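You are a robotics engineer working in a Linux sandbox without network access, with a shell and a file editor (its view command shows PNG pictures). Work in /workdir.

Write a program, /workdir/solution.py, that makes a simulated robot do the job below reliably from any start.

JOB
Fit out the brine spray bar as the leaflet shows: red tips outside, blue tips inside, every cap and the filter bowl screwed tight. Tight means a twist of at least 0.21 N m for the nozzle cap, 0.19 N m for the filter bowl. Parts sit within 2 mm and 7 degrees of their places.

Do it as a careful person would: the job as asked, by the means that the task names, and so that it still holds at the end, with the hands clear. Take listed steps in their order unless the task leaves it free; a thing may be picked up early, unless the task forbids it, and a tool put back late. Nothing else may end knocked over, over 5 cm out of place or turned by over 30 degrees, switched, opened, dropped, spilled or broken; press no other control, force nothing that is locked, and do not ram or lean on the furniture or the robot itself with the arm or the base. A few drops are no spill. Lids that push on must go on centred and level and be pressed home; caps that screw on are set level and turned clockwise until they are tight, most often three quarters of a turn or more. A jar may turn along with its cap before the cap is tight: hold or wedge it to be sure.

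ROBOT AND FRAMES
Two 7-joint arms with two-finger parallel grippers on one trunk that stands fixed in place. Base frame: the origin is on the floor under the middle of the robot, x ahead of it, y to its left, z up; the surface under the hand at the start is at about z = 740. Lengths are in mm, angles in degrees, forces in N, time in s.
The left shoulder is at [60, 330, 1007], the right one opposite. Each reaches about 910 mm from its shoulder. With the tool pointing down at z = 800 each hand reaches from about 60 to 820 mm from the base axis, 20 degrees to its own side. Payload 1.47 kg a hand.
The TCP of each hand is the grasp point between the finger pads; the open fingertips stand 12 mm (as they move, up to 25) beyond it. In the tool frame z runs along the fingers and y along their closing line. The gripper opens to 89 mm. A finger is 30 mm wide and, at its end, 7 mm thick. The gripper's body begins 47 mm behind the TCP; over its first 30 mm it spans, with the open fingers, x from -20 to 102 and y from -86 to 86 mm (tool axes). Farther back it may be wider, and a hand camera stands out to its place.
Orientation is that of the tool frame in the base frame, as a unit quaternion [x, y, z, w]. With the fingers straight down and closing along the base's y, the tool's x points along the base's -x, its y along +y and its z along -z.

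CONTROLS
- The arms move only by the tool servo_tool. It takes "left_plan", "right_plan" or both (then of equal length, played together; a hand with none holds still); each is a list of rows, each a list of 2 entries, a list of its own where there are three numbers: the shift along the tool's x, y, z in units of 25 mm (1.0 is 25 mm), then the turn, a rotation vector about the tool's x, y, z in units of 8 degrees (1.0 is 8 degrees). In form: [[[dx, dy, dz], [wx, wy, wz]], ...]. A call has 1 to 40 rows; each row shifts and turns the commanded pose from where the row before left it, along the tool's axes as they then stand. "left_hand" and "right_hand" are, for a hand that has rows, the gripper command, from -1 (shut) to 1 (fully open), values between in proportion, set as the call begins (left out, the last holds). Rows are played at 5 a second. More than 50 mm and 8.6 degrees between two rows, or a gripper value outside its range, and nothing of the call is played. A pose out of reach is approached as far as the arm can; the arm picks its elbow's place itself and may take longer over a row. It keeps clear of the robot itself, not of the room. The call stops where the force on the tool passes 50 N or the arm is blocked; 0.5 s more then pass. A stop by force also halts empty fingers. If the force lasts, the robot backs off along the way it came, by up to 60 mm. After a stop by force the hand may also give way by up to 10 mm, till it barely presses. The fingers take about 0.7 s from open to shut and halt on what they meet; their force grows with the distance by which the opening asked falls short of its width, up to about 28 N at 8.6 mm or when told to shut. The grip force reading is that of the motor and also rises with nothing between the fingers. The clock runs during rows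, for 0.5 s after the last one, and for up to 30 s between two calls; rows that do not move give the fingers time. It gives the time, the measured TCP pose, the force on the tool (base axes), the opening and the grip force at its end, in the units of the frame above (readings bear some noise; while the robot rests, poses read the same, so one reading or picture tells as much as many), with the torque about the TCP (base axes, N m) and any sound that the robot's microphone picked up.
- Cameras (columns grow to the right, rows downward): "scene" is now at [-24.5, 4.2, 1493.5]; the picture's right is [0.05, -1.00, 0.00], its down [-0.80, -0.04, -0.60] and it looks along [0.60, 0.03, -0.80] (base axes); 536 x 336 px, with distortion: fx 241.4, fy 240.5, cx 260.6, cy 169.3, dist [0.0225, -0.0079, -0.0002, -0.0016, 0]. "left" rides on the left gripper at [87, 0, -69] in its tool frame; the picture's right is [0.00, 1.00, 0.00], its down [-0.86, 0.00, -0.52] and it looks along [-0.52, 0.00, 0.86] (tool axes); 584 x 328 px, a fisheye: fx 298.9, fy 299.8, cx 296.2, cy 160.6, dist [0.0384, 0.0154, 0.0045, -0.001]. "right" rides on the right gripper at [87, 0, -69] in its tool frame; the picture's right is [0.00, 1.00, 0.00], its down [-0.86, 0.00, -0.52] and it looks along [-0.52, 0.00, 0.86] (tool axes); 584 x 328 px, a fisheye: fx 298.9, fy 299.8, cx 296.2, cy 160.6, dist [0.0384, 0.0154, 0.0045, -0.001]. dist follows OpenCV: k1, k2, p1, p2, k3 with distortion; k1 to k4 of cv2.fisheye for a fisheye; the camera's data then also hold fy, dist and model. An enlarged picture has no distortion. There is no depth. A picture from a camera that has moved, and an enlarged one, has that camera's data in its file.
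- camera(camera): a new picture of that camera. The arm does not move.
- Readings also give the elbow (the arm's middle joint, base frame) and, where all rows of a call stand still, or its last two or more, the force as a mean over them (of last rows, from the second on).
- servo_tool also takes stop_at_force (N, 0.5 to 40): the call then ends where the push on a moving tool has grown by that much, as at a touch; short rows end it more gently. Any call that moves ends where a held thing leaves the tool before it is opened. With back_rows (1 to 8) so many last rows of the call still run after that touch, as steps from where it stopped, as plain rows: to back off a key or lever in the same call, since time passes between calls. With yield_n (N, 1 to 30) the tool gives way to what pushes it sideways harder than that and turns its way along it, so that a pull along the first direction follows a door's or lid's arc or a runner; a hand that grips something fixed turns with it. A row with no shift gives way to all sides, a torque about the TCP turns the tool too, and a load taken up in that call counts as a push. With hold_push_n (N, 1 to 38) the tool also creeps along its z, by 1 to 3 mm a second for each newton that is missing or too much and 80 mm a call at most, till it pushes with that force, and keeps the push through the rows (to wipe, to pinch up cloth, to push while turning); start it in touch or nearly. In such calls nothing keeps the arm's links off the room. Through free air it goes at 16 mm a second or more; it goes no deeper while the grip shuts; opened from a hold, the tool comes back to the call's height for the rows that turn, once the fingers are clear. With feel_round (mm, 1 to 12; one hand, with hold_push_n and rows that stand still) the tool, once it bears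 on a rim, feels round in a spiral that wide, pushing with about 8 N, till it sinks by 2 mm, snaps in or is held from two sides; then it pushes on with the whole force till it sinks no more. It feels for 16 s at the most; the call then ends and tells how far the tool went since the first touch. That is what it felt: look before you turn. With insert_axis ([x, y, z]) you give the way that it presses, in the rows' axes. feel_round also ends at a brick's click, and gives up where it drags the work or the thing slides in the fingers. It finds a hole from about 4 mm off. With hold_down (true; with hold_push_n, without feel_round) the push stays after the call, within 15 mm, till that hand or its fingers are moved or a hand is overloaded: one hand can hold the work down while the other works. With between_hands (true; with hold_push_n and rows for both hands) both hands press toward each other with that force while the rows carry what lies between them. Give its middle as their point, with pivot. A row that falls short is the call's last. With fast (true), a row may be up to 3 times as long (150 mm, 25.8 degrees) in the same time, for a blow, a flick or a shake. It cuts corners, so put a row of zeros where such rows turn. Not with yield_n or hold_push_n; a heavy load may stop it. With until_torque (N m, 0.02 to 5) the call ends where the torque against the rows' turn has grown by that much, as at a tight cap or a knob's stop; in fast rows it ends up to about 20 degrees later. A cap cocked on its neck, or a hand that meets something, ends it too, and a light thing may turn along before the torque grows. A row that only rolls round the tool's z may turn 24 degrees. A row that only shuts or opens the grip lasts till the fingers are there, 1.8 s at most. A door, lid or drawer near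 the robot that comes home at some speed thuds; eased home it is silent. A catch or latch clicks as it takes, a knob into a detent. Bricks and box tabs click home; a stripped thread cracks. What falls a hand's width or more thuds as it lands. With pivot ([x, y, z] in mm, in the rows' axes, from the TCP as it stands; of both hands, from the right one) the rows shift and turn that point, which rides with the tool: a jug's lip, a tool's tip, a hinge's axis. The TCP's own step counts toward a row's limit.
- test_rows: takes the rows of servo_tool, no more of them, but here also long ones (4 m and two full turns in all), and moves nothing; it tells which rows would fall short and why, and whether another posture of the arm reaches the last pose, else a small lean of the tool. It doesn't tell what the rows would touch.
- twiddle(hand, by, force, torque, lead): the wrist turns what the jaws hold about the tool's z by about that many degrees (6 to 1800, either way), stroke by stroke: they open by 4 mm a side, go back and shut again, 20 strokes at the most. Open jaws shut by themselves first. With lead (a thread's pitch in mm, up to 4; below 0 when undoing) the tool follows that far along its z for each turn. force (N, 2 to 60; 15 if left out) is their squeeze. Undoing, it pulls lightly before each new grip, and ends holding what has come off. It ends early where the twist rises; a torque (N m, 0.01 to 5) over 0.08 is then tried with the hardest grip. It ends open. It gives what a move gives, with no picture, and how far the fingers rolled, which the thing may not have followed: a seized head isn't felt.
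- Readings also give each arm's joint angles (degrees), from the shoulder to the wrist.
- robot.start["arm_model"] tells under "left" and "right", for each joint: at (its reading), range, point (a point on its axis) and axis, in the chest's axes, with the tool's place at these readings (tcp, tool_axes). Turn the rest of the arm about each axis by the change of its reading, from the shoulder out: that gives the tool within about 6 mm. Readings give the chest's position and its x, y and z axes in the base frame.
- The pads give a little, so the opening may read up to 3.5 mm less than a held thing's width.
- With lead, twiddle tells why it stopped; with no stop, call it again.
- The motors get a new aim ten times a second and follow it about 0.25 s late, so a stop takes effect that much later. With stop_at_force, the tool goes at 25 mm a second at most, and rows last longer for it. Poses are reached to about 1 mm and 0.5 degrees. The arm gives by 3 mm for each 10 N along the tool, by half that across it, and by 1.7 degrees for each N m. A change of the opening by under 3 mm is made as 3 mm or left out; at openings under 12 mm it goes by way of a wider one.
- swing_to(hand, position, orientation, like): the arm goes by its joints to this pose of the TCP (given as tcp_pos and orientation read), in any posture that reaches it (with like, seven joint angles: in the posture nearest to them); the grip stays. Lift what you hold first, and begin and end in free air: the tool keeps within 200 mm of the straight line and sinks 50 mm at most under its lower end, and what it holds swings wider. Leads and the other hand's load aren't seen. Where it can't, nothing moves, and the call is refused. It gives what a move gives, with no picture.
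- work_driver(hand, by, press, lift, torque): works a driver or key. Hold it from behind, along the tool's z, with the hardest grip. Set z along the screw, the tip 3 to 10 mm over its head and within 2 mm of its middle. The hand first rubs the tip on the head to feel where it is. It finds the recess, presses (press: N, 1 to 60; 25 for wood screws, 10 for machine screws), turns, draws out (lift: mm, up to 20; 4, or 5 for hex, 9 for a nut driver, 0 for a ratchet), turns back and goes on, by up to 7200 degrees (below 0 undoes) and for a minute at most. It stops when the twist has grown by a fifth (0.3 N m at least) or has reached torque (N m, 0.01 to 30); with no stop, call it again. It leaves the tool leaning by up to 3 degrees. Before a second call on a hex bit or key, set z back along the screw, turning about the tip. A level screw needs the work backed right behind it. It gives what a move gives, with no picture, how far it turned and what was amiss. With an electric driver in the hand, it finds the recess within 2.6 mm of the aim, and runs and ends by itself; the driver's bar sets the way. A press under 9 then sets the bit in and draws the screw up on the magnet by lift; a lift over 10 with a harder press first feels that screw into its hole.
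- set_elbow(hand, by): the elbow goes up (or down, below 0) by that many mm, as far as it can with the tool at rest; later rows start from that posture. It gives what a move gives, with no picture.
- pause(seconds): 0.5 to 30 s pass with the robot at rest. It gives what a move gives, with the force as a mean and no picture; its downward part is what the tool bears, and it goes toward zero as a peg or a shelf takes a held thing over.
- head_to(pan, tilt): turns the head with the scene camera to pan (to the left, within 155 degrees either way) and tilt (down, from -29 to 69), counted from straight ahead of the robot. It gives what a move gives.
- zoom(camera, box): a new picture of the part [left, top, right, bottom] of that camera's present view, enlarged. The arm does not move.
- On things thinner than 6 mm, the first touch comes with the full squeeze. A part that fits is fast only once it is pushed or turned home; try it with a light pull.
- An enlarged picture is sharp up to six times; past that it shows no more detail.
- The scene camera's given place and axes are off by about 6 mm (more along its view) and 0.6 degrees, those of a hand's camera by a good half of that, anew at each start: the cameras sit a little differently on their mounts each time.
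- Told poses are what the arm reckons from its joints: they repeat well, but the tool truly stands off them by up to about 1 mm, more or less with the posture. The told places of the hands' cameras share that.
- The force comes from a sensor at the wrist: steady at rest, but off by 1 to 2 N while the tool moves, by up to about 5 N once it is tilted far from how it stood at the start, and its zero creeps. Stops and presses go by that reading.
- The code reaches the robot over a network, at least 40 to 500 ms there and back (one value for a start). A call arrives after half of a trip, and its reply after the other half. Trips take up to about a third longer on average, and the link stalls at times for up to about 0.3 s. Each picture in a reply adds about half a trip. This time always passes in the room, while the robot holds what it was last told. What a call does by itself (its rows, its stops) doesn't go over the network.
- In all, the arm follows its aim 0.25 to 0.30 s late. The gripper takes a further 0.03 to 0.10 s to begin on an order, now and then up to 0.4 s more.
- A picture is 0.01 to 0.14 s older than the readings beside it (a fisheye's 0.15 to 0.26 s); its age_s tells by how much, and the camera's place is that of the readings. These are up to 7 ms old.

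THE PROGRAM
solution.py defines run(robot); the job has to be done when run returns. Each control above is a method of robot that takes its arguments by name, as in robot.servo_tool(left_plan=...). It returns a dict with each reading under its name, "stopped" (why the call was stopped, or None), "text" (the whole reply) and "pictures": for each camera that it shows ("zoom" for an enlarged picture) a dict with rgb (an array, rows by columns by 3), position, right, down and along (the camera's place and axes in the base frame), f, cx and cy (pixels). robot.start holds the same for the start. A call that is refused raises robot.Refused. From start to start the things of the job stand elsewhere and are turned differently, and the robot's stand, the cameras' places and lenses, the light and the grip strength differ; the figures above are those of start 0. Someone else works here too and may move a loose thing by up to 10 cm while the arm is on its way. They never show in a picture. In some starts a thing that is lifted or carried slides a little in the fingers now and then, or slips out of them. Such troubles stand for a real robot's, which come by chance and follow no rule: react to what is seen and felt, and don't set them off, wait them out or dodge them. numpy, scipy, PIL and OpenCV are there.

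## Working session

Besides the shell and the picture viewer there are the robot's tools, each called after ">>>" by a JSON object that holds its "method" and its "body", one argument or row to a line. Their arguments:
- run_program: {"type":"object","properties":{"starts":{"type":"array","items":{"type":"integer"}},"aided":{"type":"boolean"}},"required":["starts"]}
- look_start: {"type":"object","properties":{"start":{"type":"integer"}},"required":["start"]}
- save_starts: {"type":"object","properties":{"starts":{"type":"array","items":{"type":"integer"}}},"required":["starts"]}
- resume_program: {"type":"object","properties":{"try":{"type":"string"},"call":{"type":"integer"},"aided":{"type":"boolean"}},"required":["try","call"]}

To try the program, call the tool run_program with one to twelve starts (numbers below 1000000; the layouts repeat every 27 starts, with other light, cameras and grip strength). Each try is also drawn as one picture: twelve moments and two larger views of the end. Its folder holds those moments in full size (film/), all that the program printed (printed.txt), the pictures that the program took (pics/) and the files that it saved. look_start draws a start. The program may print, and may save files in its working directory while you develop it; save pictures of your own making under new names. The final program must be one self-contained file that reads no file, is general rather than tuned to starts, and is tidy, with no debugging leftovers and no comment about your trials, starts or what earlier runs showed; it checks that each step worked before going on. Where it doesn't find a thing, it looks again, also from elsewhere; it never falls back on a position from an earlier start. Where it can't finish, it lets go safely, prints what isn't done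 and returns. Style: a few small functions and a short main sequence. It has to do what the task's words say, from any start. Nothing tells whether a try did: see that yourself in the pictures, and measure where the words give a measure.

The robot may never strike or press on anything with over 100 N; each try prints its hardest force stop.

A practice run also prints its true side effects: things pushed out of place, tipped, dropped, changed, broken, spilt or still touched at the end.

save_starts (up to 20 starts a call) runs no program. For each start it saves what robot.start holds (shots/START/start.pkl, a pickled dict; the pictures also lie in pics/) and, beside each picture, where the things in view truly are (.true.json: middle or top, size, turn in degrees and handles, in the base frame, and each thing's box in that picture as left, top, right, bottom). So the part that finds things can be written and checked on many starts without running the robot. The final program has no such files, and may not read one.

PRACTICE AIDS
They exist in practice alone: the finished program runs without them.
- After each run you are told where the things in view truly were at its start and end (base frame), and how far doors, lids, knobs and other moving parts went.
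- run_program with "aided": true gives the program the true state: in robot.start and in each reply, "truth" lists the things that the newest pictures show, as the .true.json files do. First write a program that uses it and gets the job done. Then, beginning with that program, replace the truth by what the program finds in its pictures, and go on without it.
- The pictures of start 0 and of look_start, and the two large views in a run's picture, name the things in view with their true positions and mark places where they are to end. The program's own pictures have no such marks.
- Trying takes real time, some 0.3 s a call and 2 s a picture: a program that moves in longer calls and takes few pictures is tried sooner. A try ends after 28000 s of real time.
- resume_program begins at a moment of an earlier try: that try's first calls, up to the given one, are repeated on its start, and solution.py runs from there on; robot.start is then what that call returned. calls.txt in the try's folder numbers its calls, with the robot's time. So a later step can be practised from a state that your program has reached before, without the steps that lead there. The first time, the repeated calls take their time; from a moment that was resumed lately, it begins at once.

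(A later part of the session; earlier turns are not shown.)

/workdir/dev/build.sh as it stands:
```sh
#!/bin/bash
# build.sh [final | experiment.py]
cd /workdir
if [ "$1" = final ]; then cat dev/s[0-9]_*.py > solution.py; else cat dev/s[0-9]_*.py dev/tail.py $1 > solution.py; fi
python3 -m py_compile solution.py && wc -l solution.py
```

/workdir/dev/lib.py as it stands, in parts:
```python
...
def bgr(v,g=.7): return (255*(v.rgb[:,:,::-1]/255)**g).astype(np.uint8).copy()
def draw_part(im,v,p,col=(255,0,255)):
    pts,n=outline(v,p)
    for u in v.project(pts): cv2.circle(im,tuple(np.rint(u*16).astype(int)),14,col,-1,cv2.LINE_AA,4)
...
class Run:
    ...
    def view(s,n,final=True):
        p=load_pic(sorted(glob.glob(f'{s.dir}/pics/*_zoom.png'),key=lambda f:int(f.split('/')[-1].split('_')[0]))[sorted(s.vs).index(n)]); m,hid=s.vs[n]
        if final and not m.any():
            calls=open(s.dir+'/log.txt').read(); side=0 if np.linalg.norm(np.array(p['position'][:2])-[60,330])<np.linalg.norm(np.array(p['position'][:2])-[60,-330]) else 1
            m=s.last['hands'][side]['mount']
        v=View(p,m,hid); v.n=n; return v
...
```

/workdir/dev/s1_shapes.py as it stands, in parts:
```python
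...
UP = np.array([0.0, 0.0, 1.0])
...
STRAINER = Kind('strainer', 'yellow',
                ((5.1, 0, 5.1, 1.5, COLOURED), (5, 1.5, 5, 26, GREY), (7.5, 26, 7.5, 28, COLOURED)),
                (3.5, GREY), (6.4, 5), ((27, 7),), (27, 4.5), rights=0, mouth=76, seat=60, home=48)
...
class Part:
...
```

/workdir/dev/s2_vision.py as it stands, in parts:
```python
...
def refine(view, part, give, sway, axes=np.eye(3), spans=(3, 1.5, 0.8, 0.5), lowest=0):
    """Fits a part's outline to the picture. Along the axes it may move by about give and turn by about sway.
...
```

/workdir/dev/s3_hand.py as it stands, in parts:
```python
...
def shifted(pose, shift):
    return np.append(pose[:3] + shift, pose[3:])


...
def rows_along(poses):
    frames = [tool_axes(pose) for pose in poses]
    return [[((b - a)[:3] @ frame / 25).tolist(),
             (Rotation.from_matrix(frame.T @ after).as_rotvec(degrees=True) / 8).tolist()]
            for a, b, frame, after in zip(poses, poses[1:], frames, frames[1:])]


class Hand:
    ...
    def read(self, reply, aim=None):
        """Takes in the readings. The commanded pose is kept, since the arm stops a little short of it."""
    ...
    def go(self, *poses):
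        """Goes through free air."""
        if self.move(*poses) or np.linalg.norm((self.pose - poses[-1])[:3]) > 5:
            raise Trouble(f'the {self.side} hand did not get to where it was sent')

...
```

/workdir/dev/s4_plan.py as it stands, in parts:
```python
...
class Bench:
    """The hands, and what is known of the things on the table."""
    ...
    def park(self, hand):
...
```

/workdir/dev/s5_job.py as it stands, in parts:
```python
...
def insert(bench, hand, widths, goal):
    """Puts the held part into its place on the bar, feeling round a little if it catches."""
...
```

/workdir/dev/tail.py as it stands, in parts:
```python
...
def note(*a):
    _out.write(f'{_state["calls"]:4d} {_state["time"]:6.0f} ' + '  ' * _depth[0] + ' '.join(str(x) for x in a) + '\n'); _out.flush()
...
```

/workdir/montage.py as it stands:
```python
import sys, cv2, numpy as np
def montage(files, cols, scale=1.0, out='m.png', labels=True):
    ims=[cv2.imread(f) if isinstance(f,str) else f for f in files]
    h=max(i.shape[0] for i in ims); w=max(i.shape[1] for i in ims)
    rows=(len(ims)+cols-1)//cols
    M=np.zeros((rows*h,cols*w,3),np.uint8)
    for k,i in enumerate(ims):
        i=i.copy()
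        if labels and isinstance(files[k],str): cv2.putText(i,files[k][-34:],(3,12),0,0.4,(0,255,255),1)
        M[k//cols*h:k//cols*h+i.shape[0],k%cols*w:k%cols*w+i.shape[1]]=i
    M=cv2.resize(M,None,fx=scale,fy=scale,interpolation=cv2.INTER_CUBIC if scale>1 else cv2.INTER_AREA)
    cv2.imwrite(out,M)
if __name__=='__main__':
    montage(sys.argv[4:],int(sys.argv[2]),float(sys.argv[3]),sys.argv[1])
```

>>> {"method": "run_program", "body": {
  "starts": [0,5]
}}

```text
start 0: the program ran to its end; ended at 328 s after 366 calls; force stops 0; side effects: none; picture: runs/016_start0/film.png
truly, at the start (base frame, mm): tip strainer middle [635.0, 181.0, 754.0], turned 34.0 degrees; red spray tip middle [379.0, 20.0, 749.0], turned 159.0 degrees; tip strainer middle [662.0, 4.0, 754.0], turned -173.0 degrees; blue spray tip middle [468.0, -294.0, 749.0], turned -24.0 degrees; tip strainer middle [580.0, -23.0, 754.0], turned -102.0 degrees; blue spray tip middle [420.0, 6.0, 749.0], turned -18.0 degrees; tip strainer middle [515.0, -2.0, 754.0], turned -176.0 degrees; red spray tip middle [373.0, -152.0, 749.0], turned 180.0 degrees; filter screen middle [680.0, -55.0, 770.0], turned 82.0 degrees; nozzle cap middle [412.0, 195.0, 748.0], turned -174.0 degrees; nozzle cap middle [582.0, 281.0, 748.0], turned -59.0 degrees; nozzle cap middle [646.0, -205.0, 748.0], turned 155.0 degrees; nozzle cap middle [396.0, -202.0, 748.0], turned 135.0 degrees; filter bowl middle [486.0, 343.0, 765.0], turned -37.0 degrees; strainer block middle [490.0, 120.0, 749.0], turned -90.0 degrees
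truly, at the end (base frame, mm): tip strainer middle [600.0, 25.0, 802.0], turned 32.0 degrees; red spray tip middle [379.0, 20.0, 749.0], turned 159.0 degrees; tip strainer middle [600.0, -55.0, 802.0], turned 171.0 degrees; blue spray tip middle [468.0, -294.0, 749.0], turned -24.0 degrees; tip strainer middle [580.0, -23.0, 754.0], turned -102.0 degrees; blue spray tip middle [420.0, 6.0, 749.0], turned -18.0 degrees; tip strainer middle [515.0, -2.0, 754.0], turned -176.0 degrees; red spray tip middle [373.0, -152.0, 749.0], turned 180.0 degrees; filter screen middle [680.0, -55.0, 770.0], turned 82.0 degrees; nozzle cap middle [412.0, 195.0, 748.0], turned -174.0 degrees; nozzle cap middle [582.0, 281.0, 748.0], turned -59.0 degrees; nozzle cap middle [646.0, -205.0, 748.0], turned 155.0 degrees; nozzle cap middle [396.0, -202.0, 748.0], turned 135.0 degrees; filter bowl middle [486.0, 343.0, 765.0], turned -37.0 degrees; strainer block middle [490.0, 120.0, 749.0], turned -90.0 degrees; leaflet middle [863.0, 18.0, 873.0], turned -77.0 degrees
191 Trying again: no way was found to take the strainer.
216 Trying again: no way was found to take the strainer.
241 Trying again: no way was found to take the strainer.
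266 Trying again: no way was found to take the strainer.
291 Trying again: no way was found to take the strainer.
316 Trying again: no way was found to take the strainer.
341 Trying again: no way was found to take the strainer.
366 Trying again: no way was found to take the strainer.
 line 1270, in run
    try: (globals().get('experiment') or _run)(_Robot(robot))
         ~~~~~~~~~~~~~~~~~~~~~~~~~~~~~~~~~~~~~^^^^^^^^^^^^^^^
  File "solution.py", line 1188, in run
    fit(bench, kind, place)
    ~~~^^^^^^^^^^^^^^^^^^^^
  File "solution.py", line 1266, in fit
    def fit(*a): dump(0); return _fit(*a)
                                 ~~~~^^^^
  File "solution.py", line 1219, in g
    try: r = f(*a, **k)
             ~^^^^^^^^^
  File "solution.py", line 1176, in fit
    raise Trouble(f'the {kind.name} could not be fitted')
<run_path>.Trouble: the strainer could not be fitted

start 5: the program ran to its end; ended at 595 s after 476 calls; force stops 0; side effects: none; picture: runs/016_start5/film.png
truly, at the start (base frame, mm): tip strainer middle [547.0, 318.0, 754.0], turned 90.0 degrees; red spray tip middle [458.0, 124.0, 749.0], turned -176.0 degrees; tip strainer middle [584.0, 385.0, 754.0], turned -132.0 degrees; blue spray tip middle [583.0, -36.0, 749.0], turned -7.0 degrees; tip strainer middle [588.0, 245.0, 754.0], turned -128.0 degrees; blue spray tip middle [519.0, -165.0, 749.0], turned -119.0 degrees; tip strainer middle [578.0, -153.0, 754.0], turned 142.0 degrees; red spray tip middle [467.0, -117.0, 749.0], turned -81.0 degrees; filter screen middle [431.0, -13.0, 770.0], turned -74.0 degrees; nozzle cap middle [485.0, 206.0, 748.0], turned -95.0 degrees; nozzle cap middle [475.0, 71.0, 748.0], turned 77.0 degrees; nozzle cap middle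 [702.0, -141.0, 748.0], turned -103.0 degrees; nozzle cap middle [586.0, -321.0, 748.0], turned 30.0 degrees; filter bowl middle [693.0, 168.0, 765.0], turned 127.0 degrees; strainer block middle [540.0, 120.0, 749.0], turned -90.0 degrees
truly, at the end (base frame, mm): tip strainer middle [452.0, -220.0, 754.0], turned 84.0 degrees; red spray tip middle [458.0, 124.0, 749.0], turned -176.0 degrees; tip strainer middle [650.0, 24.0, 802.0], turned 137.0 degrees; blue spray tip middle [583.0, -36.0, 749.0], turned -7.0 degrees; tip strainer middle [531.0, -81.0, 754.0], turned -125.0 degrees; blue spray tip middle [519.0, -165.0, 749.0], turned -119.0 degrees; tip strainer middle [578.0, -153.0, 754.0], turned 142.0 degrees; red spray tip middle [467.0, -117.0, 749.0], turned -81.0 degrees; filter screen middle [431.0, -13.0, 770.0], turned -74.0 degrees; nozzle cap middle [485.0, 206.0, 748.0], turned -95.0 degrees; nozzle cap middle [475.0, 71.0, 748.0], turned 77.0 degrees; nozzle cap middle [702.0, -141.0, 748.0], turned -103.0 degrees; nozzle cap middle [586.0, -321.0, 748.0], turned 30.0 degrees; filter bowl middle [693.0, 168.0, 765.0], turned 127.0 degrees; strainer block middle [540.0, 120.0, 749.0], turned -90.0 degrees; leaflet middle [880.0, -14.0, 873.0], turned -86.0 degrees
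116 Trying again: there is no room to set the strainer down.
199 Trying again: the strainer does not go into its place.
351 Trying again: no way was found to take the strainer.
376 Trying again: no way was found to take the strainer.
401 Trying again: no way was found to take the strainer.
426 Trying again: no way was found to take the strainer.
451 Trying again: no way was found to take the strainer.
476 Trying again: no way was found to take the strainer.
 line 1270, in run
    try: (globals().get('experiment') or _run)(_Robot(robot))
         ~~~~~~~~~~~~~~~~~~~~~~~~~~~~~~~~~~~~~^^^^^^^^^^^^^^^
  File "solution.py", line 1188, in run
    fit(bench, kind, place)
    ~~~^^^^^^^^^^^^^^^^^^^^
  File "solution.py", line 1266, in fit
    def fit(*a): dump(0); return _fit(*a)
                                 ~~~~^^^^
  File "solution.py", line 1219, in g
    try: r = f(*a, **k)
             ~^^^^^^^^^
  File "solution.py", line 1176, in fit
    raise Trouble(f'the {kind.name} could not be fitted')
<run_path>.Trouble: the strainer could not be fitted
```

```bash
cd /workdir; awk '$1>=113 && $1<=170' runs/016_start0/log.txt | grep -v "^      <" | cut -c1-260 | head -70
```

```text
 114    211     detect V114 -> (<cap [581.2, 281.08, 748.01] t0.0 b-111 s0.99>, <strainer [633.69, 180.48, 754.0] t0.0 b34 s0.91>)  
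 114    211   <look_at -> <strainer [633.69, 180.48, 754.0] t0.0 b34 s0.91>  
 115    211   choose_grasp <strainer [633.69, 180.48, 754.0] t0.0 b34 s0.91> 95 -> (G[left [633.7 180.5 785.1  35.4   0.    0. ] rel50 (27, 15) held[ 0.   0.  31.1]], Goal[[599.3  24.6] 95 0.0])  (1.4s)
 115    211   > take  G[left [633.7 180.5 785.1  35.4   0.    0. ] rel50 (27, 15) held[ 0.   0.  31.1]]
 116    215     grip 27 -> None w26.5 gf0.2 
 119    222     feel [633.7 180.5 789.1  35.4   0.    0. ] -> False at [634.  179.8 788.1  35.2  -0.    0.4] w26.5 F[0.1, 0.3, -0.1] Tz0.0 q[-23.0, 50.0, -116.0] 
 120    222     refine V120 <strainer [633.69, 180.48, 754.0] t0.0 b34 s0.91> -> <strainer [633.59, 181.11, 753.99] t0.0 b108 s0.69>  
 120    222     likeness  -> 0.93  
 121    223     feel [633.6 181.1 785.1  35.4   0.    0. ] -> False at [633.7 181.1 785.2  35.2  -0.1   0.1] w26.5 F[0.0, 0.5, 0.0] Tz-0.01 q[-23.2, 49.1, -115.9] 
 122    224     grip 0 -> None w14.8 gf27.8 
 123    226     feel [633.6 181.1 787.1  35.4   0.    0. ] -> False at [633.7 181.3 787.3  35.2  -0.1  -0.1] w14.8 F[0.2, 0.5, -0.4] Tz-0.01 q[-23.2, 49.1, -115.8] 
 124    227   > insert  left (27, 15) Goal[[599.3  24.6] 95 0.0]
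 127    231     refine V127 <strainer [599.01, 24.33, 868.49] t0.4 b-168 s0.69> -> <strainer [599.95, 24.64, 868.45] t2.3 b-166 s0.81>  
 127    231     examine_load  -> None <strainer [-0.7, -0.21, 31.16] t178.2 b17 s0.81>[0.031, 0.009, -0.999] 
 129    234     feel [599.6  24.7 866.2  30.5   0.5   1.8] -> False at [599.6  24.3 865.6  30.6   0.5   1.7] w14.8 F[0.2, -0.1, -0.2] Tz-0.01 q[-21.4, 64.5, -107.9] 
 131    237     settle [599.6  24.7 866.2  30.5   0.5   1.8] -> None at [599.6  24.5 865.5  30.6   0.5   1.7] w14.8 F[0.4, 0.3, -0.1] Tz0.0 q[-21.4, 64.5, -107.9] 
 132    241     feel [599.6  24.7 843.7  30.5   0.5   1.8] -> False at [598.9  24.5 843.6  30.6   0.5   1.7] w14.8 F[0.3, 0.1, 0.3] Tz0.0 q[-22.2, 61.7, -107.4] 
 135    244   refine V135 <strainer [599.3, 24.64, 802.0] t0.0 b0 s0.00> -> <strainer [599.25, 24.62, 801.19] t0.1 b157 s1.00>  
 135    244   inspect left strainer 95 48 -> <strainer [599.3, 24.64, 802.0] t0.0 b0 s0.00>  
 135    244 > fit  strainer 175
 136    244   choose_grasp <strainer [660.56, 3.2, 754.0] t0.0 b110 s0.69> 175 -> (G[left [660.6   3.2 785.1  31.4   0.    0. ] rel60 (27, 15) held[ 0.  -0.  31.1]], Goal[[599.1 -55.6] 175 0.0])  (2.0s)
 137    248   > look_at  left [660.6   3.2 785.1  31.4   0.    0. ] <strainer [660.56, 3.2, 754.0] t0.0 b110 s0.69>
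 140    250     detect V140 -> (<strainer [578.4, -23.75, 754.0] t0.0 b9 s0.86>, <strainer [661.4, 3.28, 754.0] t0.0 b25 s0.90>, <filter screen [677.97, -55.53, 769.98] t0.2 b171 s0.92>)  
 140    250   <look_at -> <strainer [661.4, 3.28, 754.0] t0.0 b25 s0.90>  
 141    250   choose_grasp <strainer [661.4, 3.28, 754.0] t0.0 b25 s0.90> 175 -> (G[left [661.4   3.3 785.1  31.5   0.    0. ] rel60 (27, 15) held[ 0.   0.  31.1]], Goal[[599.1 -55.6] 175 0.0])  (2.0s)
 141    250   > take  G[left [661.4   3.3 785.1  31.5   0.    0. ] rel60 (27, 15) held[ 0.   0.  31.1]]
 142    254     grip 27 -> None w27.3 gf0.1 
 145    261     feel [661.4   3.3 789.1  31.5   0.    0. ] -> False at [660.7   3.5 788.1  31.5  -0.1  -0.1] w27.3 F[0.1, 0.4, -0.2] Tz0.0 q[-26.1, 63.9, -108.3] 
 146    261     refine V146 <strainer [661.4, 3.28, 754.0] t0.0 b25 s0.90> -> <strainer [661.92, 3.73, 753.99] t0.0 b77 s0.68>  
 146    261     likeness  -> 0.94  
 147    263     feel [661.9   3.7 785.1  31.5   0.    0. ] -> False at [661.8   3.5 784.9  31.5  -0.1  -0.1] w27.3 F[0.2, 0.0, 0.1] Tz0.0 q[-26.1, 63.8, -108.3] 
 148    264     grip 0 -> None w14.8 gf27.9 
 149    265     feel [661.9   3.7 787.1  31.5   0.    0. ] -> False at [661.8   3.8 787.1  31.5  -0.1  -0.1] w14.8 F[0.4, 0.2, -0.2] Tz-0.01 q[-26.1, 64.0, -108.4] 
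 150    267   > insert  left (27, 15) Goal[[599.1 -55.6] 175 0.0]
 153    270     refine V153 <strainer [598.39, -55.82, 868.59] t0.1 b-95 s0.68> -> <strainer [598.8, -55.6, 868.54] t2.1 b-147 s0.82>  
 153    270     examine_load  -> None <strainer [-0.73, 0.03, 30.96] t178.1 b-7 s0.82>[0.033, -0.004, -0.999] 
 155    273     feel [599.4 -55.3 866.   24.4  -0.2   1.9] -> False at [599.2 -54.7 865.3  24.2  -0.    2. ] w14.8 F[0.5, 0.1, -0.4] Tz-0.01 q[-23.1, 70.6, -109.5] 
 162    285     settle [599.4 -55.3 866.   24.4  -0.2   1.9] -> None at [598.7 -55.6 865.4  24.2  -0.    2. ] w14.8 F[0.4, 0.2, -0.2] Tz-0.01 q[-23.1, 70.6, -109.5] 
 163    289     feel [599.4 -55.3 843.5  24.4  -0.2   1.9] -> False at [599.9 -55.3 843.5  24.2  -0.    2. ] w14.8 F[0.4, -0.1, 0.9] Tz0.0 q[-23.7, 68.1, -109.2] 
 166    292   refine V166 <strainer [599.12, -55.55, 802.0] t0.0 b0 s0.00> -> <strainer [599.05, -55.34, 802.13] t1.4 b78 s1.00>  
 166    292   inspect left strainer 175 48 -> <strainer [599.12, -55.55, 802.0] t0.0 b0 s0.00>  
 166    292 > fit  strainer 255
 167    292   test_rows: right hand would fall short: row 6, 7, 8, 9, 10 (row 6: the arm would meet the other arm; short by 99.0 mm and 9.0 degrees; another posture of the arm reaches the last pose)
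 168    292   test_rows: right hand would fall short: row 6, 7, 8, 9, 10 (row 6: the arm would meet the other arm; short by 99.0 mm and 10.0 degrees; another posture of the arm reaches the last pose)
 169    292   test_rows: right hand would fall short: row 6, 7, 8, 9, 10 (row 6: the arm would meet the other arm; short by 101.0 mm and 12.0 degrees; another posture of the arm reaches the last pose)
 170    292   test_rows: right hand would fall short: row 6, 7, 8, 9 (row 6: the arm would meet the other arm; short by 107.0 mm and 14.0 degrees; another posture of the arm reaches the last pose)
```

```bash
cd /workdir; cat > dev/x2.py <<'E'
def experiment(robot):
    bench = Bench(robot); h = bench.hands[0]; bench.park(bench.hands[1])
    for P in ([520, 0, 900, 30, 0, 0], [450, 250, 880, 200, 0, 0]):
        P = np.array(P, float); h.go(P); h.aim = P.copy()
        def step(tag, *ds, rest=0, **k):
            way = [h.aim]
            for d in ds: way.append(shifted(way[-1], np.array(d, float)))
            r = robot.servo_tool(left_plan=rows_along(way + [way[-1]] * rest), **k); h.read(r, way[-1]); h.aim = way[-1]
            return np.round(h.pose - h.aim, 1)[:3].tolist()
        note('rest', [step('', (0, 0, 0)) for _ in range(3)])
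        note('down1', [step('', (0, 0, -1)) for _ in range(10)])
        note('down1 guarded', [step('', (0, 0, -1), stop_at_force=3) for _ in range(6)])
        note('down 3x1.5', [step('', *[(0, 0, -1.5)] * 3, stop_at_force=3) for _ in range(6)])
        note('up 5', [step('', (0, 0, 5), rest=2) for _ in range(6)])
        note('x .3', [step('', (.3, 0, 0)) for _ in range(8)])
        note('x -.3', [step('', (-.3, 0, 0)) for _ in range(8)])
        note('y .3', [step('', (0, .3, 0)) for _ in range(8)])
        note('updown', [step('', (0, 0, 6), (0, 0, -2), (0, 0, -2), (0, 0, -2)) for _ in range(6)])
        note('updown +.3x', [step('', (0.3, 0, 6), (0, 0, -2), (0, 0, -2), (0, 0, -2)) for _ in range(6)])
E
dev/build.sh dev/x2.py; python3 - <<'E'
import sys; sys.path.insert(0,'dev')
from lib import *
r=Run('016_start0'); ims=[]
for n,p in ((120,Part(STRAINER,np.array([633.59,181.11,754]),UP)),(127,Part(STRAINER,np.array([599.5,24.5,868.49]),UP)),(153,Part(STRAINER,np.array([598.39,-55.82,868.59]),UP))):
    v=r.view(n); p=refine(v,p,(2,2,.1),(.1,.1,.1)); im=bgr(v); draw_part(im,v,p); ims.append(im)
montage(ims,3,1,'v/a.png')
E
```

```text
1291 solution.py
```

>>> {"method": "run_program", "body": {
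  "starts": [0]
}}

```text
start 0: the program ran to its end; ended at 151 s after 138 calls; force stops 0; side effects: none; picture: runs/017_start0/film.png
truly, at the start (base frame, mm): tip strainer middle [635.0, 181.0, 754.0], turned 34.0 degrees; red spray tip middle [379.0, 20.0, 749.0], turned 159.0 degrees; tip strainer middle [662.0, 4.0, 754.0], turned -173.0 degrees; blue spray tip middle [468.0, -294.0, 749.0], turned -24.0 degrees; tip strainer middle [580.0, -23.0, 754.0], turned -102.0 degrees; blue spray tip middle [420.0, 6.0, 749.0], turned -18.0 degrees; tip strainer middle [515.0, -2.0, 754.0], turned -176.0 degrees; red spray tip middle [373.0, -152.0, 749.0], turned 180.0 degrees; filter screen middle [680.0, -55.0, 770.0], turned 82.0 degrees; nozzle cap middle [412.0, 195.0, 748.0], turned -174.0 degrees; nozzle cap middle [582.0, 281.0, 748.0], turned -59.0 degrees; nozzle cap middle [646.0, -205.0, 748.0], turned 155.0 degrees; nozzle cap middle [396.0, -202.0, 748.0], turned 135.0 degrees; filter bowl middle [486.0, 343.0, 765.0], turned -37.0 degrees; strainer block middle [490.0, 120.0, 749.0], turned -90.0 degrees
truly, at the end (base frame, mm): tip strainer middle [635.0, 181.0, 754.0], turned 34.0 degrees; red spray tip middle [379.0, 20.0, 749.0], turned 159.0 degrees; tip strainer middle [662.0, 4.0, 754.0], turned -173.0 degrees; blue spray tip middle [468.0, -294.0, 749.0], turned -24.0 degrees; tip strainer middle [580.0, -23.0, 754.0], turned -102.0 degrees; blue spray tip middle [420.0, 6.0, 749.0], turned -18.0 degrees; tip strainer middle [515.0, -2.0, 754.0], turned -176.0 degrees; red spray tip middle [373.0, -152.0, 749.0], turned 180.0 degrees; filter screen middle [680.0, -55.0, 770.0], turned 82.0 degrees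; nozzle cap middle [412.0, 195.0, 748.0], turned -174.0 degrees; nozzle cap middle [582.0, 281.0, 748.0], turned -59.0 degrees; nozzle cap middle [646.0, -205.0, 748.0], turned 155.0 degrees; nozzle cap middle [396.0, -202.0, 748.0], turned 135.0 degrees; filter bowl middle [486.0, 343.0, 765.0], turned -37.0 degrees; strainer block middle [490.0, 120.0, 749.0], turned -90.0 degrees
```

View /workdir/v/a.png

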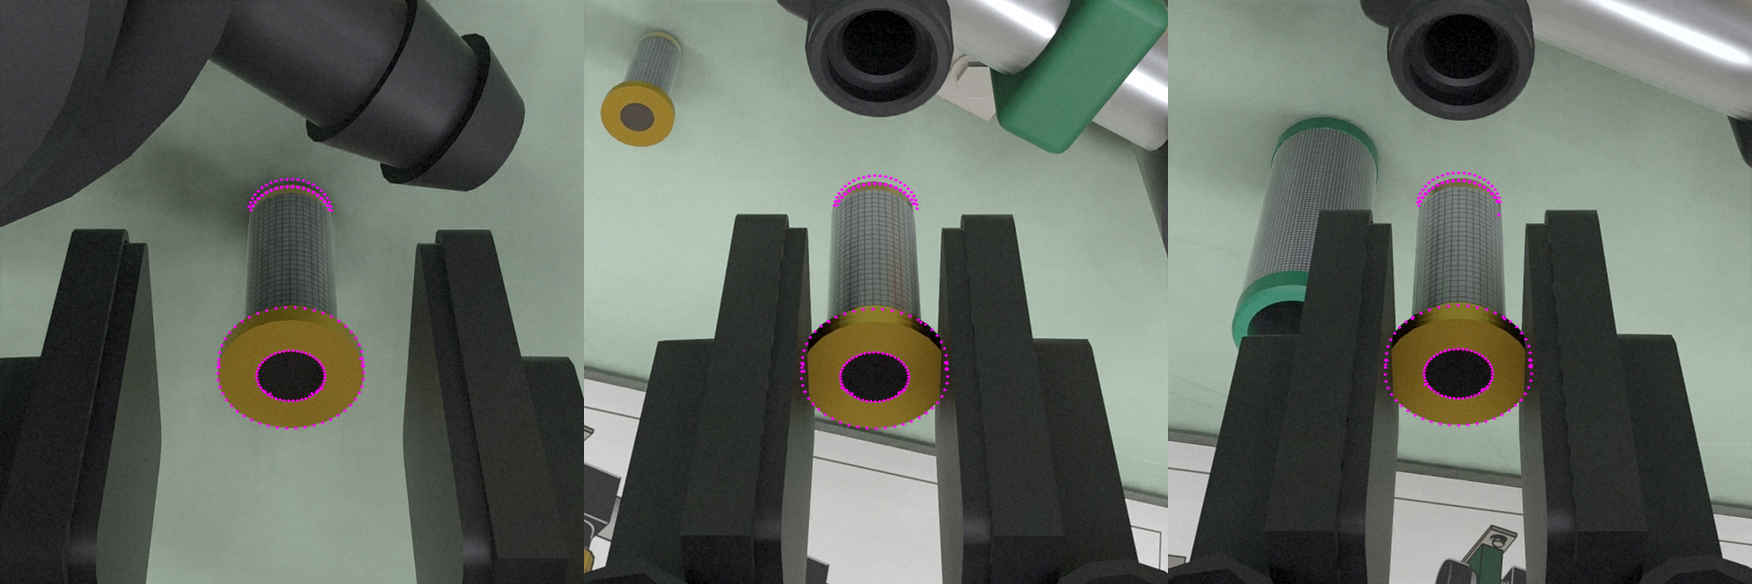

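```bash
cd /workdir && ls dev && wc -l dev/s*.py && cat dev/s1_shapes.py
```

```text
base.py
build.sh
c1.py
cam.py
e1.py
e10.py
e11.py
e2.py
e3.py
e4.py
e5.py
e6.py
e7.py
e8.py
e9.py
exp.py
lib.py
m1.py
m2.py
m3.py
m3b.py
m4.py
m5.py
m6.py
m7.py
m8.py
metro.py
mot.py
s1_shapes.py
s2_vision.py
s3_hand.py
s4_plan.py
s5_job.py
show.py
t1.py
t2.py
t3.py
t4.py
tail.py
truths.py
x0.npy
x1.py
x2.py
x3.npy
x3b.npy
  184 dev/s1_shapes.py
  326 dev/s2_vision.py
  165 dev/s3_hand.py
  231 dev/s4_plan.py
  284 dev/s5_job.py
   10 dev/show.py
 1200 total
"""Fits out the brine spray bar: strainers, red tips, blue tips, caps, filter screen, filter bowl.

Lengths are in mm and angles in degrees, in the base frame unless a comment says otherwise.
"""
import heapq
from dataclasses import dataclass, replace
from functools import lru_cache
from itertools import product

import cv2
import numpy as np
from scipy.ndimage import gaussian_filter1d
from scipy.optimize import least_squares
from scipy.spatial.transform import Rotation

TABLE = 740.0
UP = np.array([0.0, 0.0, 1.0])


class Trouble(Exception):
    """A step did not work out."""


class NoGrasp(Trouble):
    """The fingers can't get at a part."""


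# ---------------------------------------------------------------- shapes

def unit(vector):
    return vector / np.linalg.norm(vector, axis=-1, keepdims=True)


def heading(degrees):
    angle = np.radians(degrees)
    return np.stack([np.cos(angle), np.sin(angle), 0 * angle], -1)


def bearing(vector):
    return np.degrees(np.arctan2(vector[..., 1], vector[..., 0]))


def spun(vector):
    """The rotation matrix of a rotation vector in degrees."""
    return Rotation.from_rotvec(vector, degrees=True).as_matrix()


def apart(a, b):
    """The level distance between points."""
    return np.linalg.norm((a - b)[..., :2], axis=-1)


def wrapped(degrees):
    return (degrees + 180) % 360 - 180


def raised(point, z):
    return np.array([point[0], point[1], z])


def corners(boxes):
    """The eight corners of each box (x0, x1, y0, y1, z0, z1)."""
    return np.array([[(x, y, z) for x in b[0:2] for y in b[2:4] for z in b[4:6]] for b in boxes], float)


COLOURED, GREY, HOLLOW = 1, 2, 3


@dataclass(frozen=True)
class Kind:
    """A part as it stands when fitted. Heights count from its foot; mouth, seat and home from the table."""
    name: str
    colour: str
    pieces: tuple           # cone pieces: lower radius, lower height, upper radius, upper height, surface
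    disc: tuple             # radius and surface of the disc on its top
    lying: tuple = ()       # on its side: height of its middle over the table and slope of its axis
    holds: tuple = ()       # standing: heights that the pads may hold, and how far the fingertips pass them
    side_hold: tuple = ()   # the same for it on its side
    rights: float = 0       # the tilt from which it drops onto its foot
    mouth: float = 0        # where its foot is when it meets the bar, ...
    seat: float = 0         # ... when the fingers let go, ...
    home: float = 0         # ... and at the end

    @property
    def length(self):
        return self.pieces[-1][3]

    @property
    def radius(self):
        return max(piece[0] for piece in self.pieces)

    def width(self, height):
        return 2 * max(piece[0] for piece in self.pieces if piece[1] <= height <= piece[3])


STRAINER = Kind('strainer', 'yellow',
                ((5.1, 0, 5.1, 1.5, COLOURED), (5, 1.5, 5, 26, GREY), (7.5, 26, 7.5, 28, COLOURED)),
                (3.5, GREY), (6.4, 5), ((27, 7),), (27, 4.5), rights=0, mouth=76, seat=60, home=48)
RED_TIP = Kind('red tip', 'red',
               ((7.5, 0, 7.5, 2, COLOURED), (6, 2, 6, 16, COLOURED), (6, 16, 4.8, 18, COLOURED)),
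               (3, GREY), (6.7, -6), ((12, 5),), (13, 4), rights=25, mouth=78, seat=76, home=76)
BLUE_TIP = replace(RED_TIP, name='blue tip', colour='blue')
CAP = Kind('cap', 'yellow', ((15.7, 0, 15.7, 14, COLOURED), (15.7, 14, 14.3, 16, COLOURED)),
           (6.5, HOLLOW), (15.8, 0), ((10, 7),), (8, 7), rights=30, mouth=80, seat=71, home=66)
SCREEN = Kind('filter screen', 'green',
              ((12.5, 0, 12.5, 4, COLOURED), (12, 4, 12, 56, GREY), (12.5, 56, 12.5, 60, COLOURED)),
              (9.5, HOLLOW), (12.5, 0), ((42, 16), (52, 12)), (38, 10), rights=0, mouth=62, seat=52, home=52)
BOWL = Kind('filter bowl', 'grey',
            ((26.7, 0, 26.7, 16, COLOURED), (25.3, 16, 22.5, 64, COLOURED), (22.5, 64, 20, 68, COLOURED)),
            (1, COLOURED), (25.4, -4), ((11, 7),), (44, 17), rights=0, mouth=62, seat=57, home=52)
KINDS = (STRAINER, RED_TIP, BLUE_TIP, CAP, SCREEN, BOWL)
BORE = Kind('bore of a nozzle', 'shade', ((8.08, 0, 8.08, 0.01, COLOURED),), (1, COLOURED))

# Fixed things as boxes in their own frames: x along the thing, z over the table. Boxes with a square foot are round.
HEAD, NOZZLES, CLAMPS, RIM = 0, (95, 175, 255, 335), (52, 215, 373), 78
BAR = ([(-55, -27, -6, 6, 27, 41), (27, 385, -12.5, 12.5, 21, 47), (380, 396, -15, 15, 19, 49),
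        (-27, 27, -27, 27, 0, 50), (-22, 22, -22, 22, 50, 63)]
       + [box for x in NOZZLES for box in ((x - 14, x + 14, -17, 17, 17, 51), (x - 11, x + 11, -11, 11, 51, RIM))]
       + [box for x in CLAMPS for box in ((x - 7, x + 7, -18, 18, 0, 52), (x - 9, x + 9, -42, 42, 0, 6))])
BLOCK = [(-91, 91, -23, 23, 0, 19)]
LEAFLET = [(-215, 215, z / 2 - 6, 200, z, z + 30) for z in range(0, 270, 30)]


@dataclass
class Fixture:
    boxes: list
    origin: np.ndarray
    yaw: float

    def world(self, points):
        return self.origin + np.asarray(points, float) @ spun(self.yaw * UP).T

    def columns(self):
        """The room that it takes, seen from above: x, y, yaw, half length, half width, radius and top."""
        for x0, x1, y0, y1, _, z1 in self.boxes:
            x, y, top = self.world([(x0 + x1) / 2, (y0 + y1) / 2, z1])
            length, width = (x1 - x0) / 2, (y1 - y0) / 2
            yield (x, y, 0, 0, 0, width, top) if length == width else (x, y, self.yaw, length, width, 0, top)


@dataclass(eq=False)
class Part:
    kind: Kind
    middle: np.ndarray
    axis: np.ndarray
    score: float = 0.0

    def at(self, height):
        return self.middle + self.axis * (height - self.kind.length / 2)

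    @property
    def tilt(self):
        return np.degrees(np.arccos(np.clip(self.axis[2], -1, 1)))

    def moved(self, turn, shift):
        return replace(self, middle=turn @ self.middle + shift, axis=turn @ self.axis)

    def ring(self, radius, height, count=48):
        across = unit(np.cross(self.axis, [0.6, 0.64, 0.48]))
        spokes = heading(np.arange(count) * 360 / count)[:, :2] @ [across, np.cross(self.axis, across)]
        return self.at(height) + radius * spokes

    def hull(self):
        return np.vstack([self.ring(r, h, 16) for p in self.kind.pieces for r, h in (p[0:2], p[2:4])])

    def columns(self):
        radius, length, top = self.kind.radius, self.kind.length / 2, self.hull()[:, 2].max()
        shape = (length, radius, 0) if 30 < self.tilt < 150 else (length * np.hypot(*self.axis[:2]), 0, radius)
        yield (*self.middle[:2], bearing(self.axis), *shape, top)


def standing(kind, foot):
    return Part(kind, foot + UP * kind.length / 2, UP)


def rest_poses(kind, place):
    """The ways in which a part can rest on the table."""
    height, slope = kind.lying
    upright = standing(kind, raised(place, TABLE))
    axes = heading(np.arange(0, 360, 15)) * np.cos(np.radians(slope)) + UP * np.sin(np.radians(slope))
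    flipped = [] if kind is SCREEN else [replace(upright, axis=-UP)]
    return [upright] + flipped + [Part(kind, raised(place, TABLE + height), axis) for axis in axes]
```

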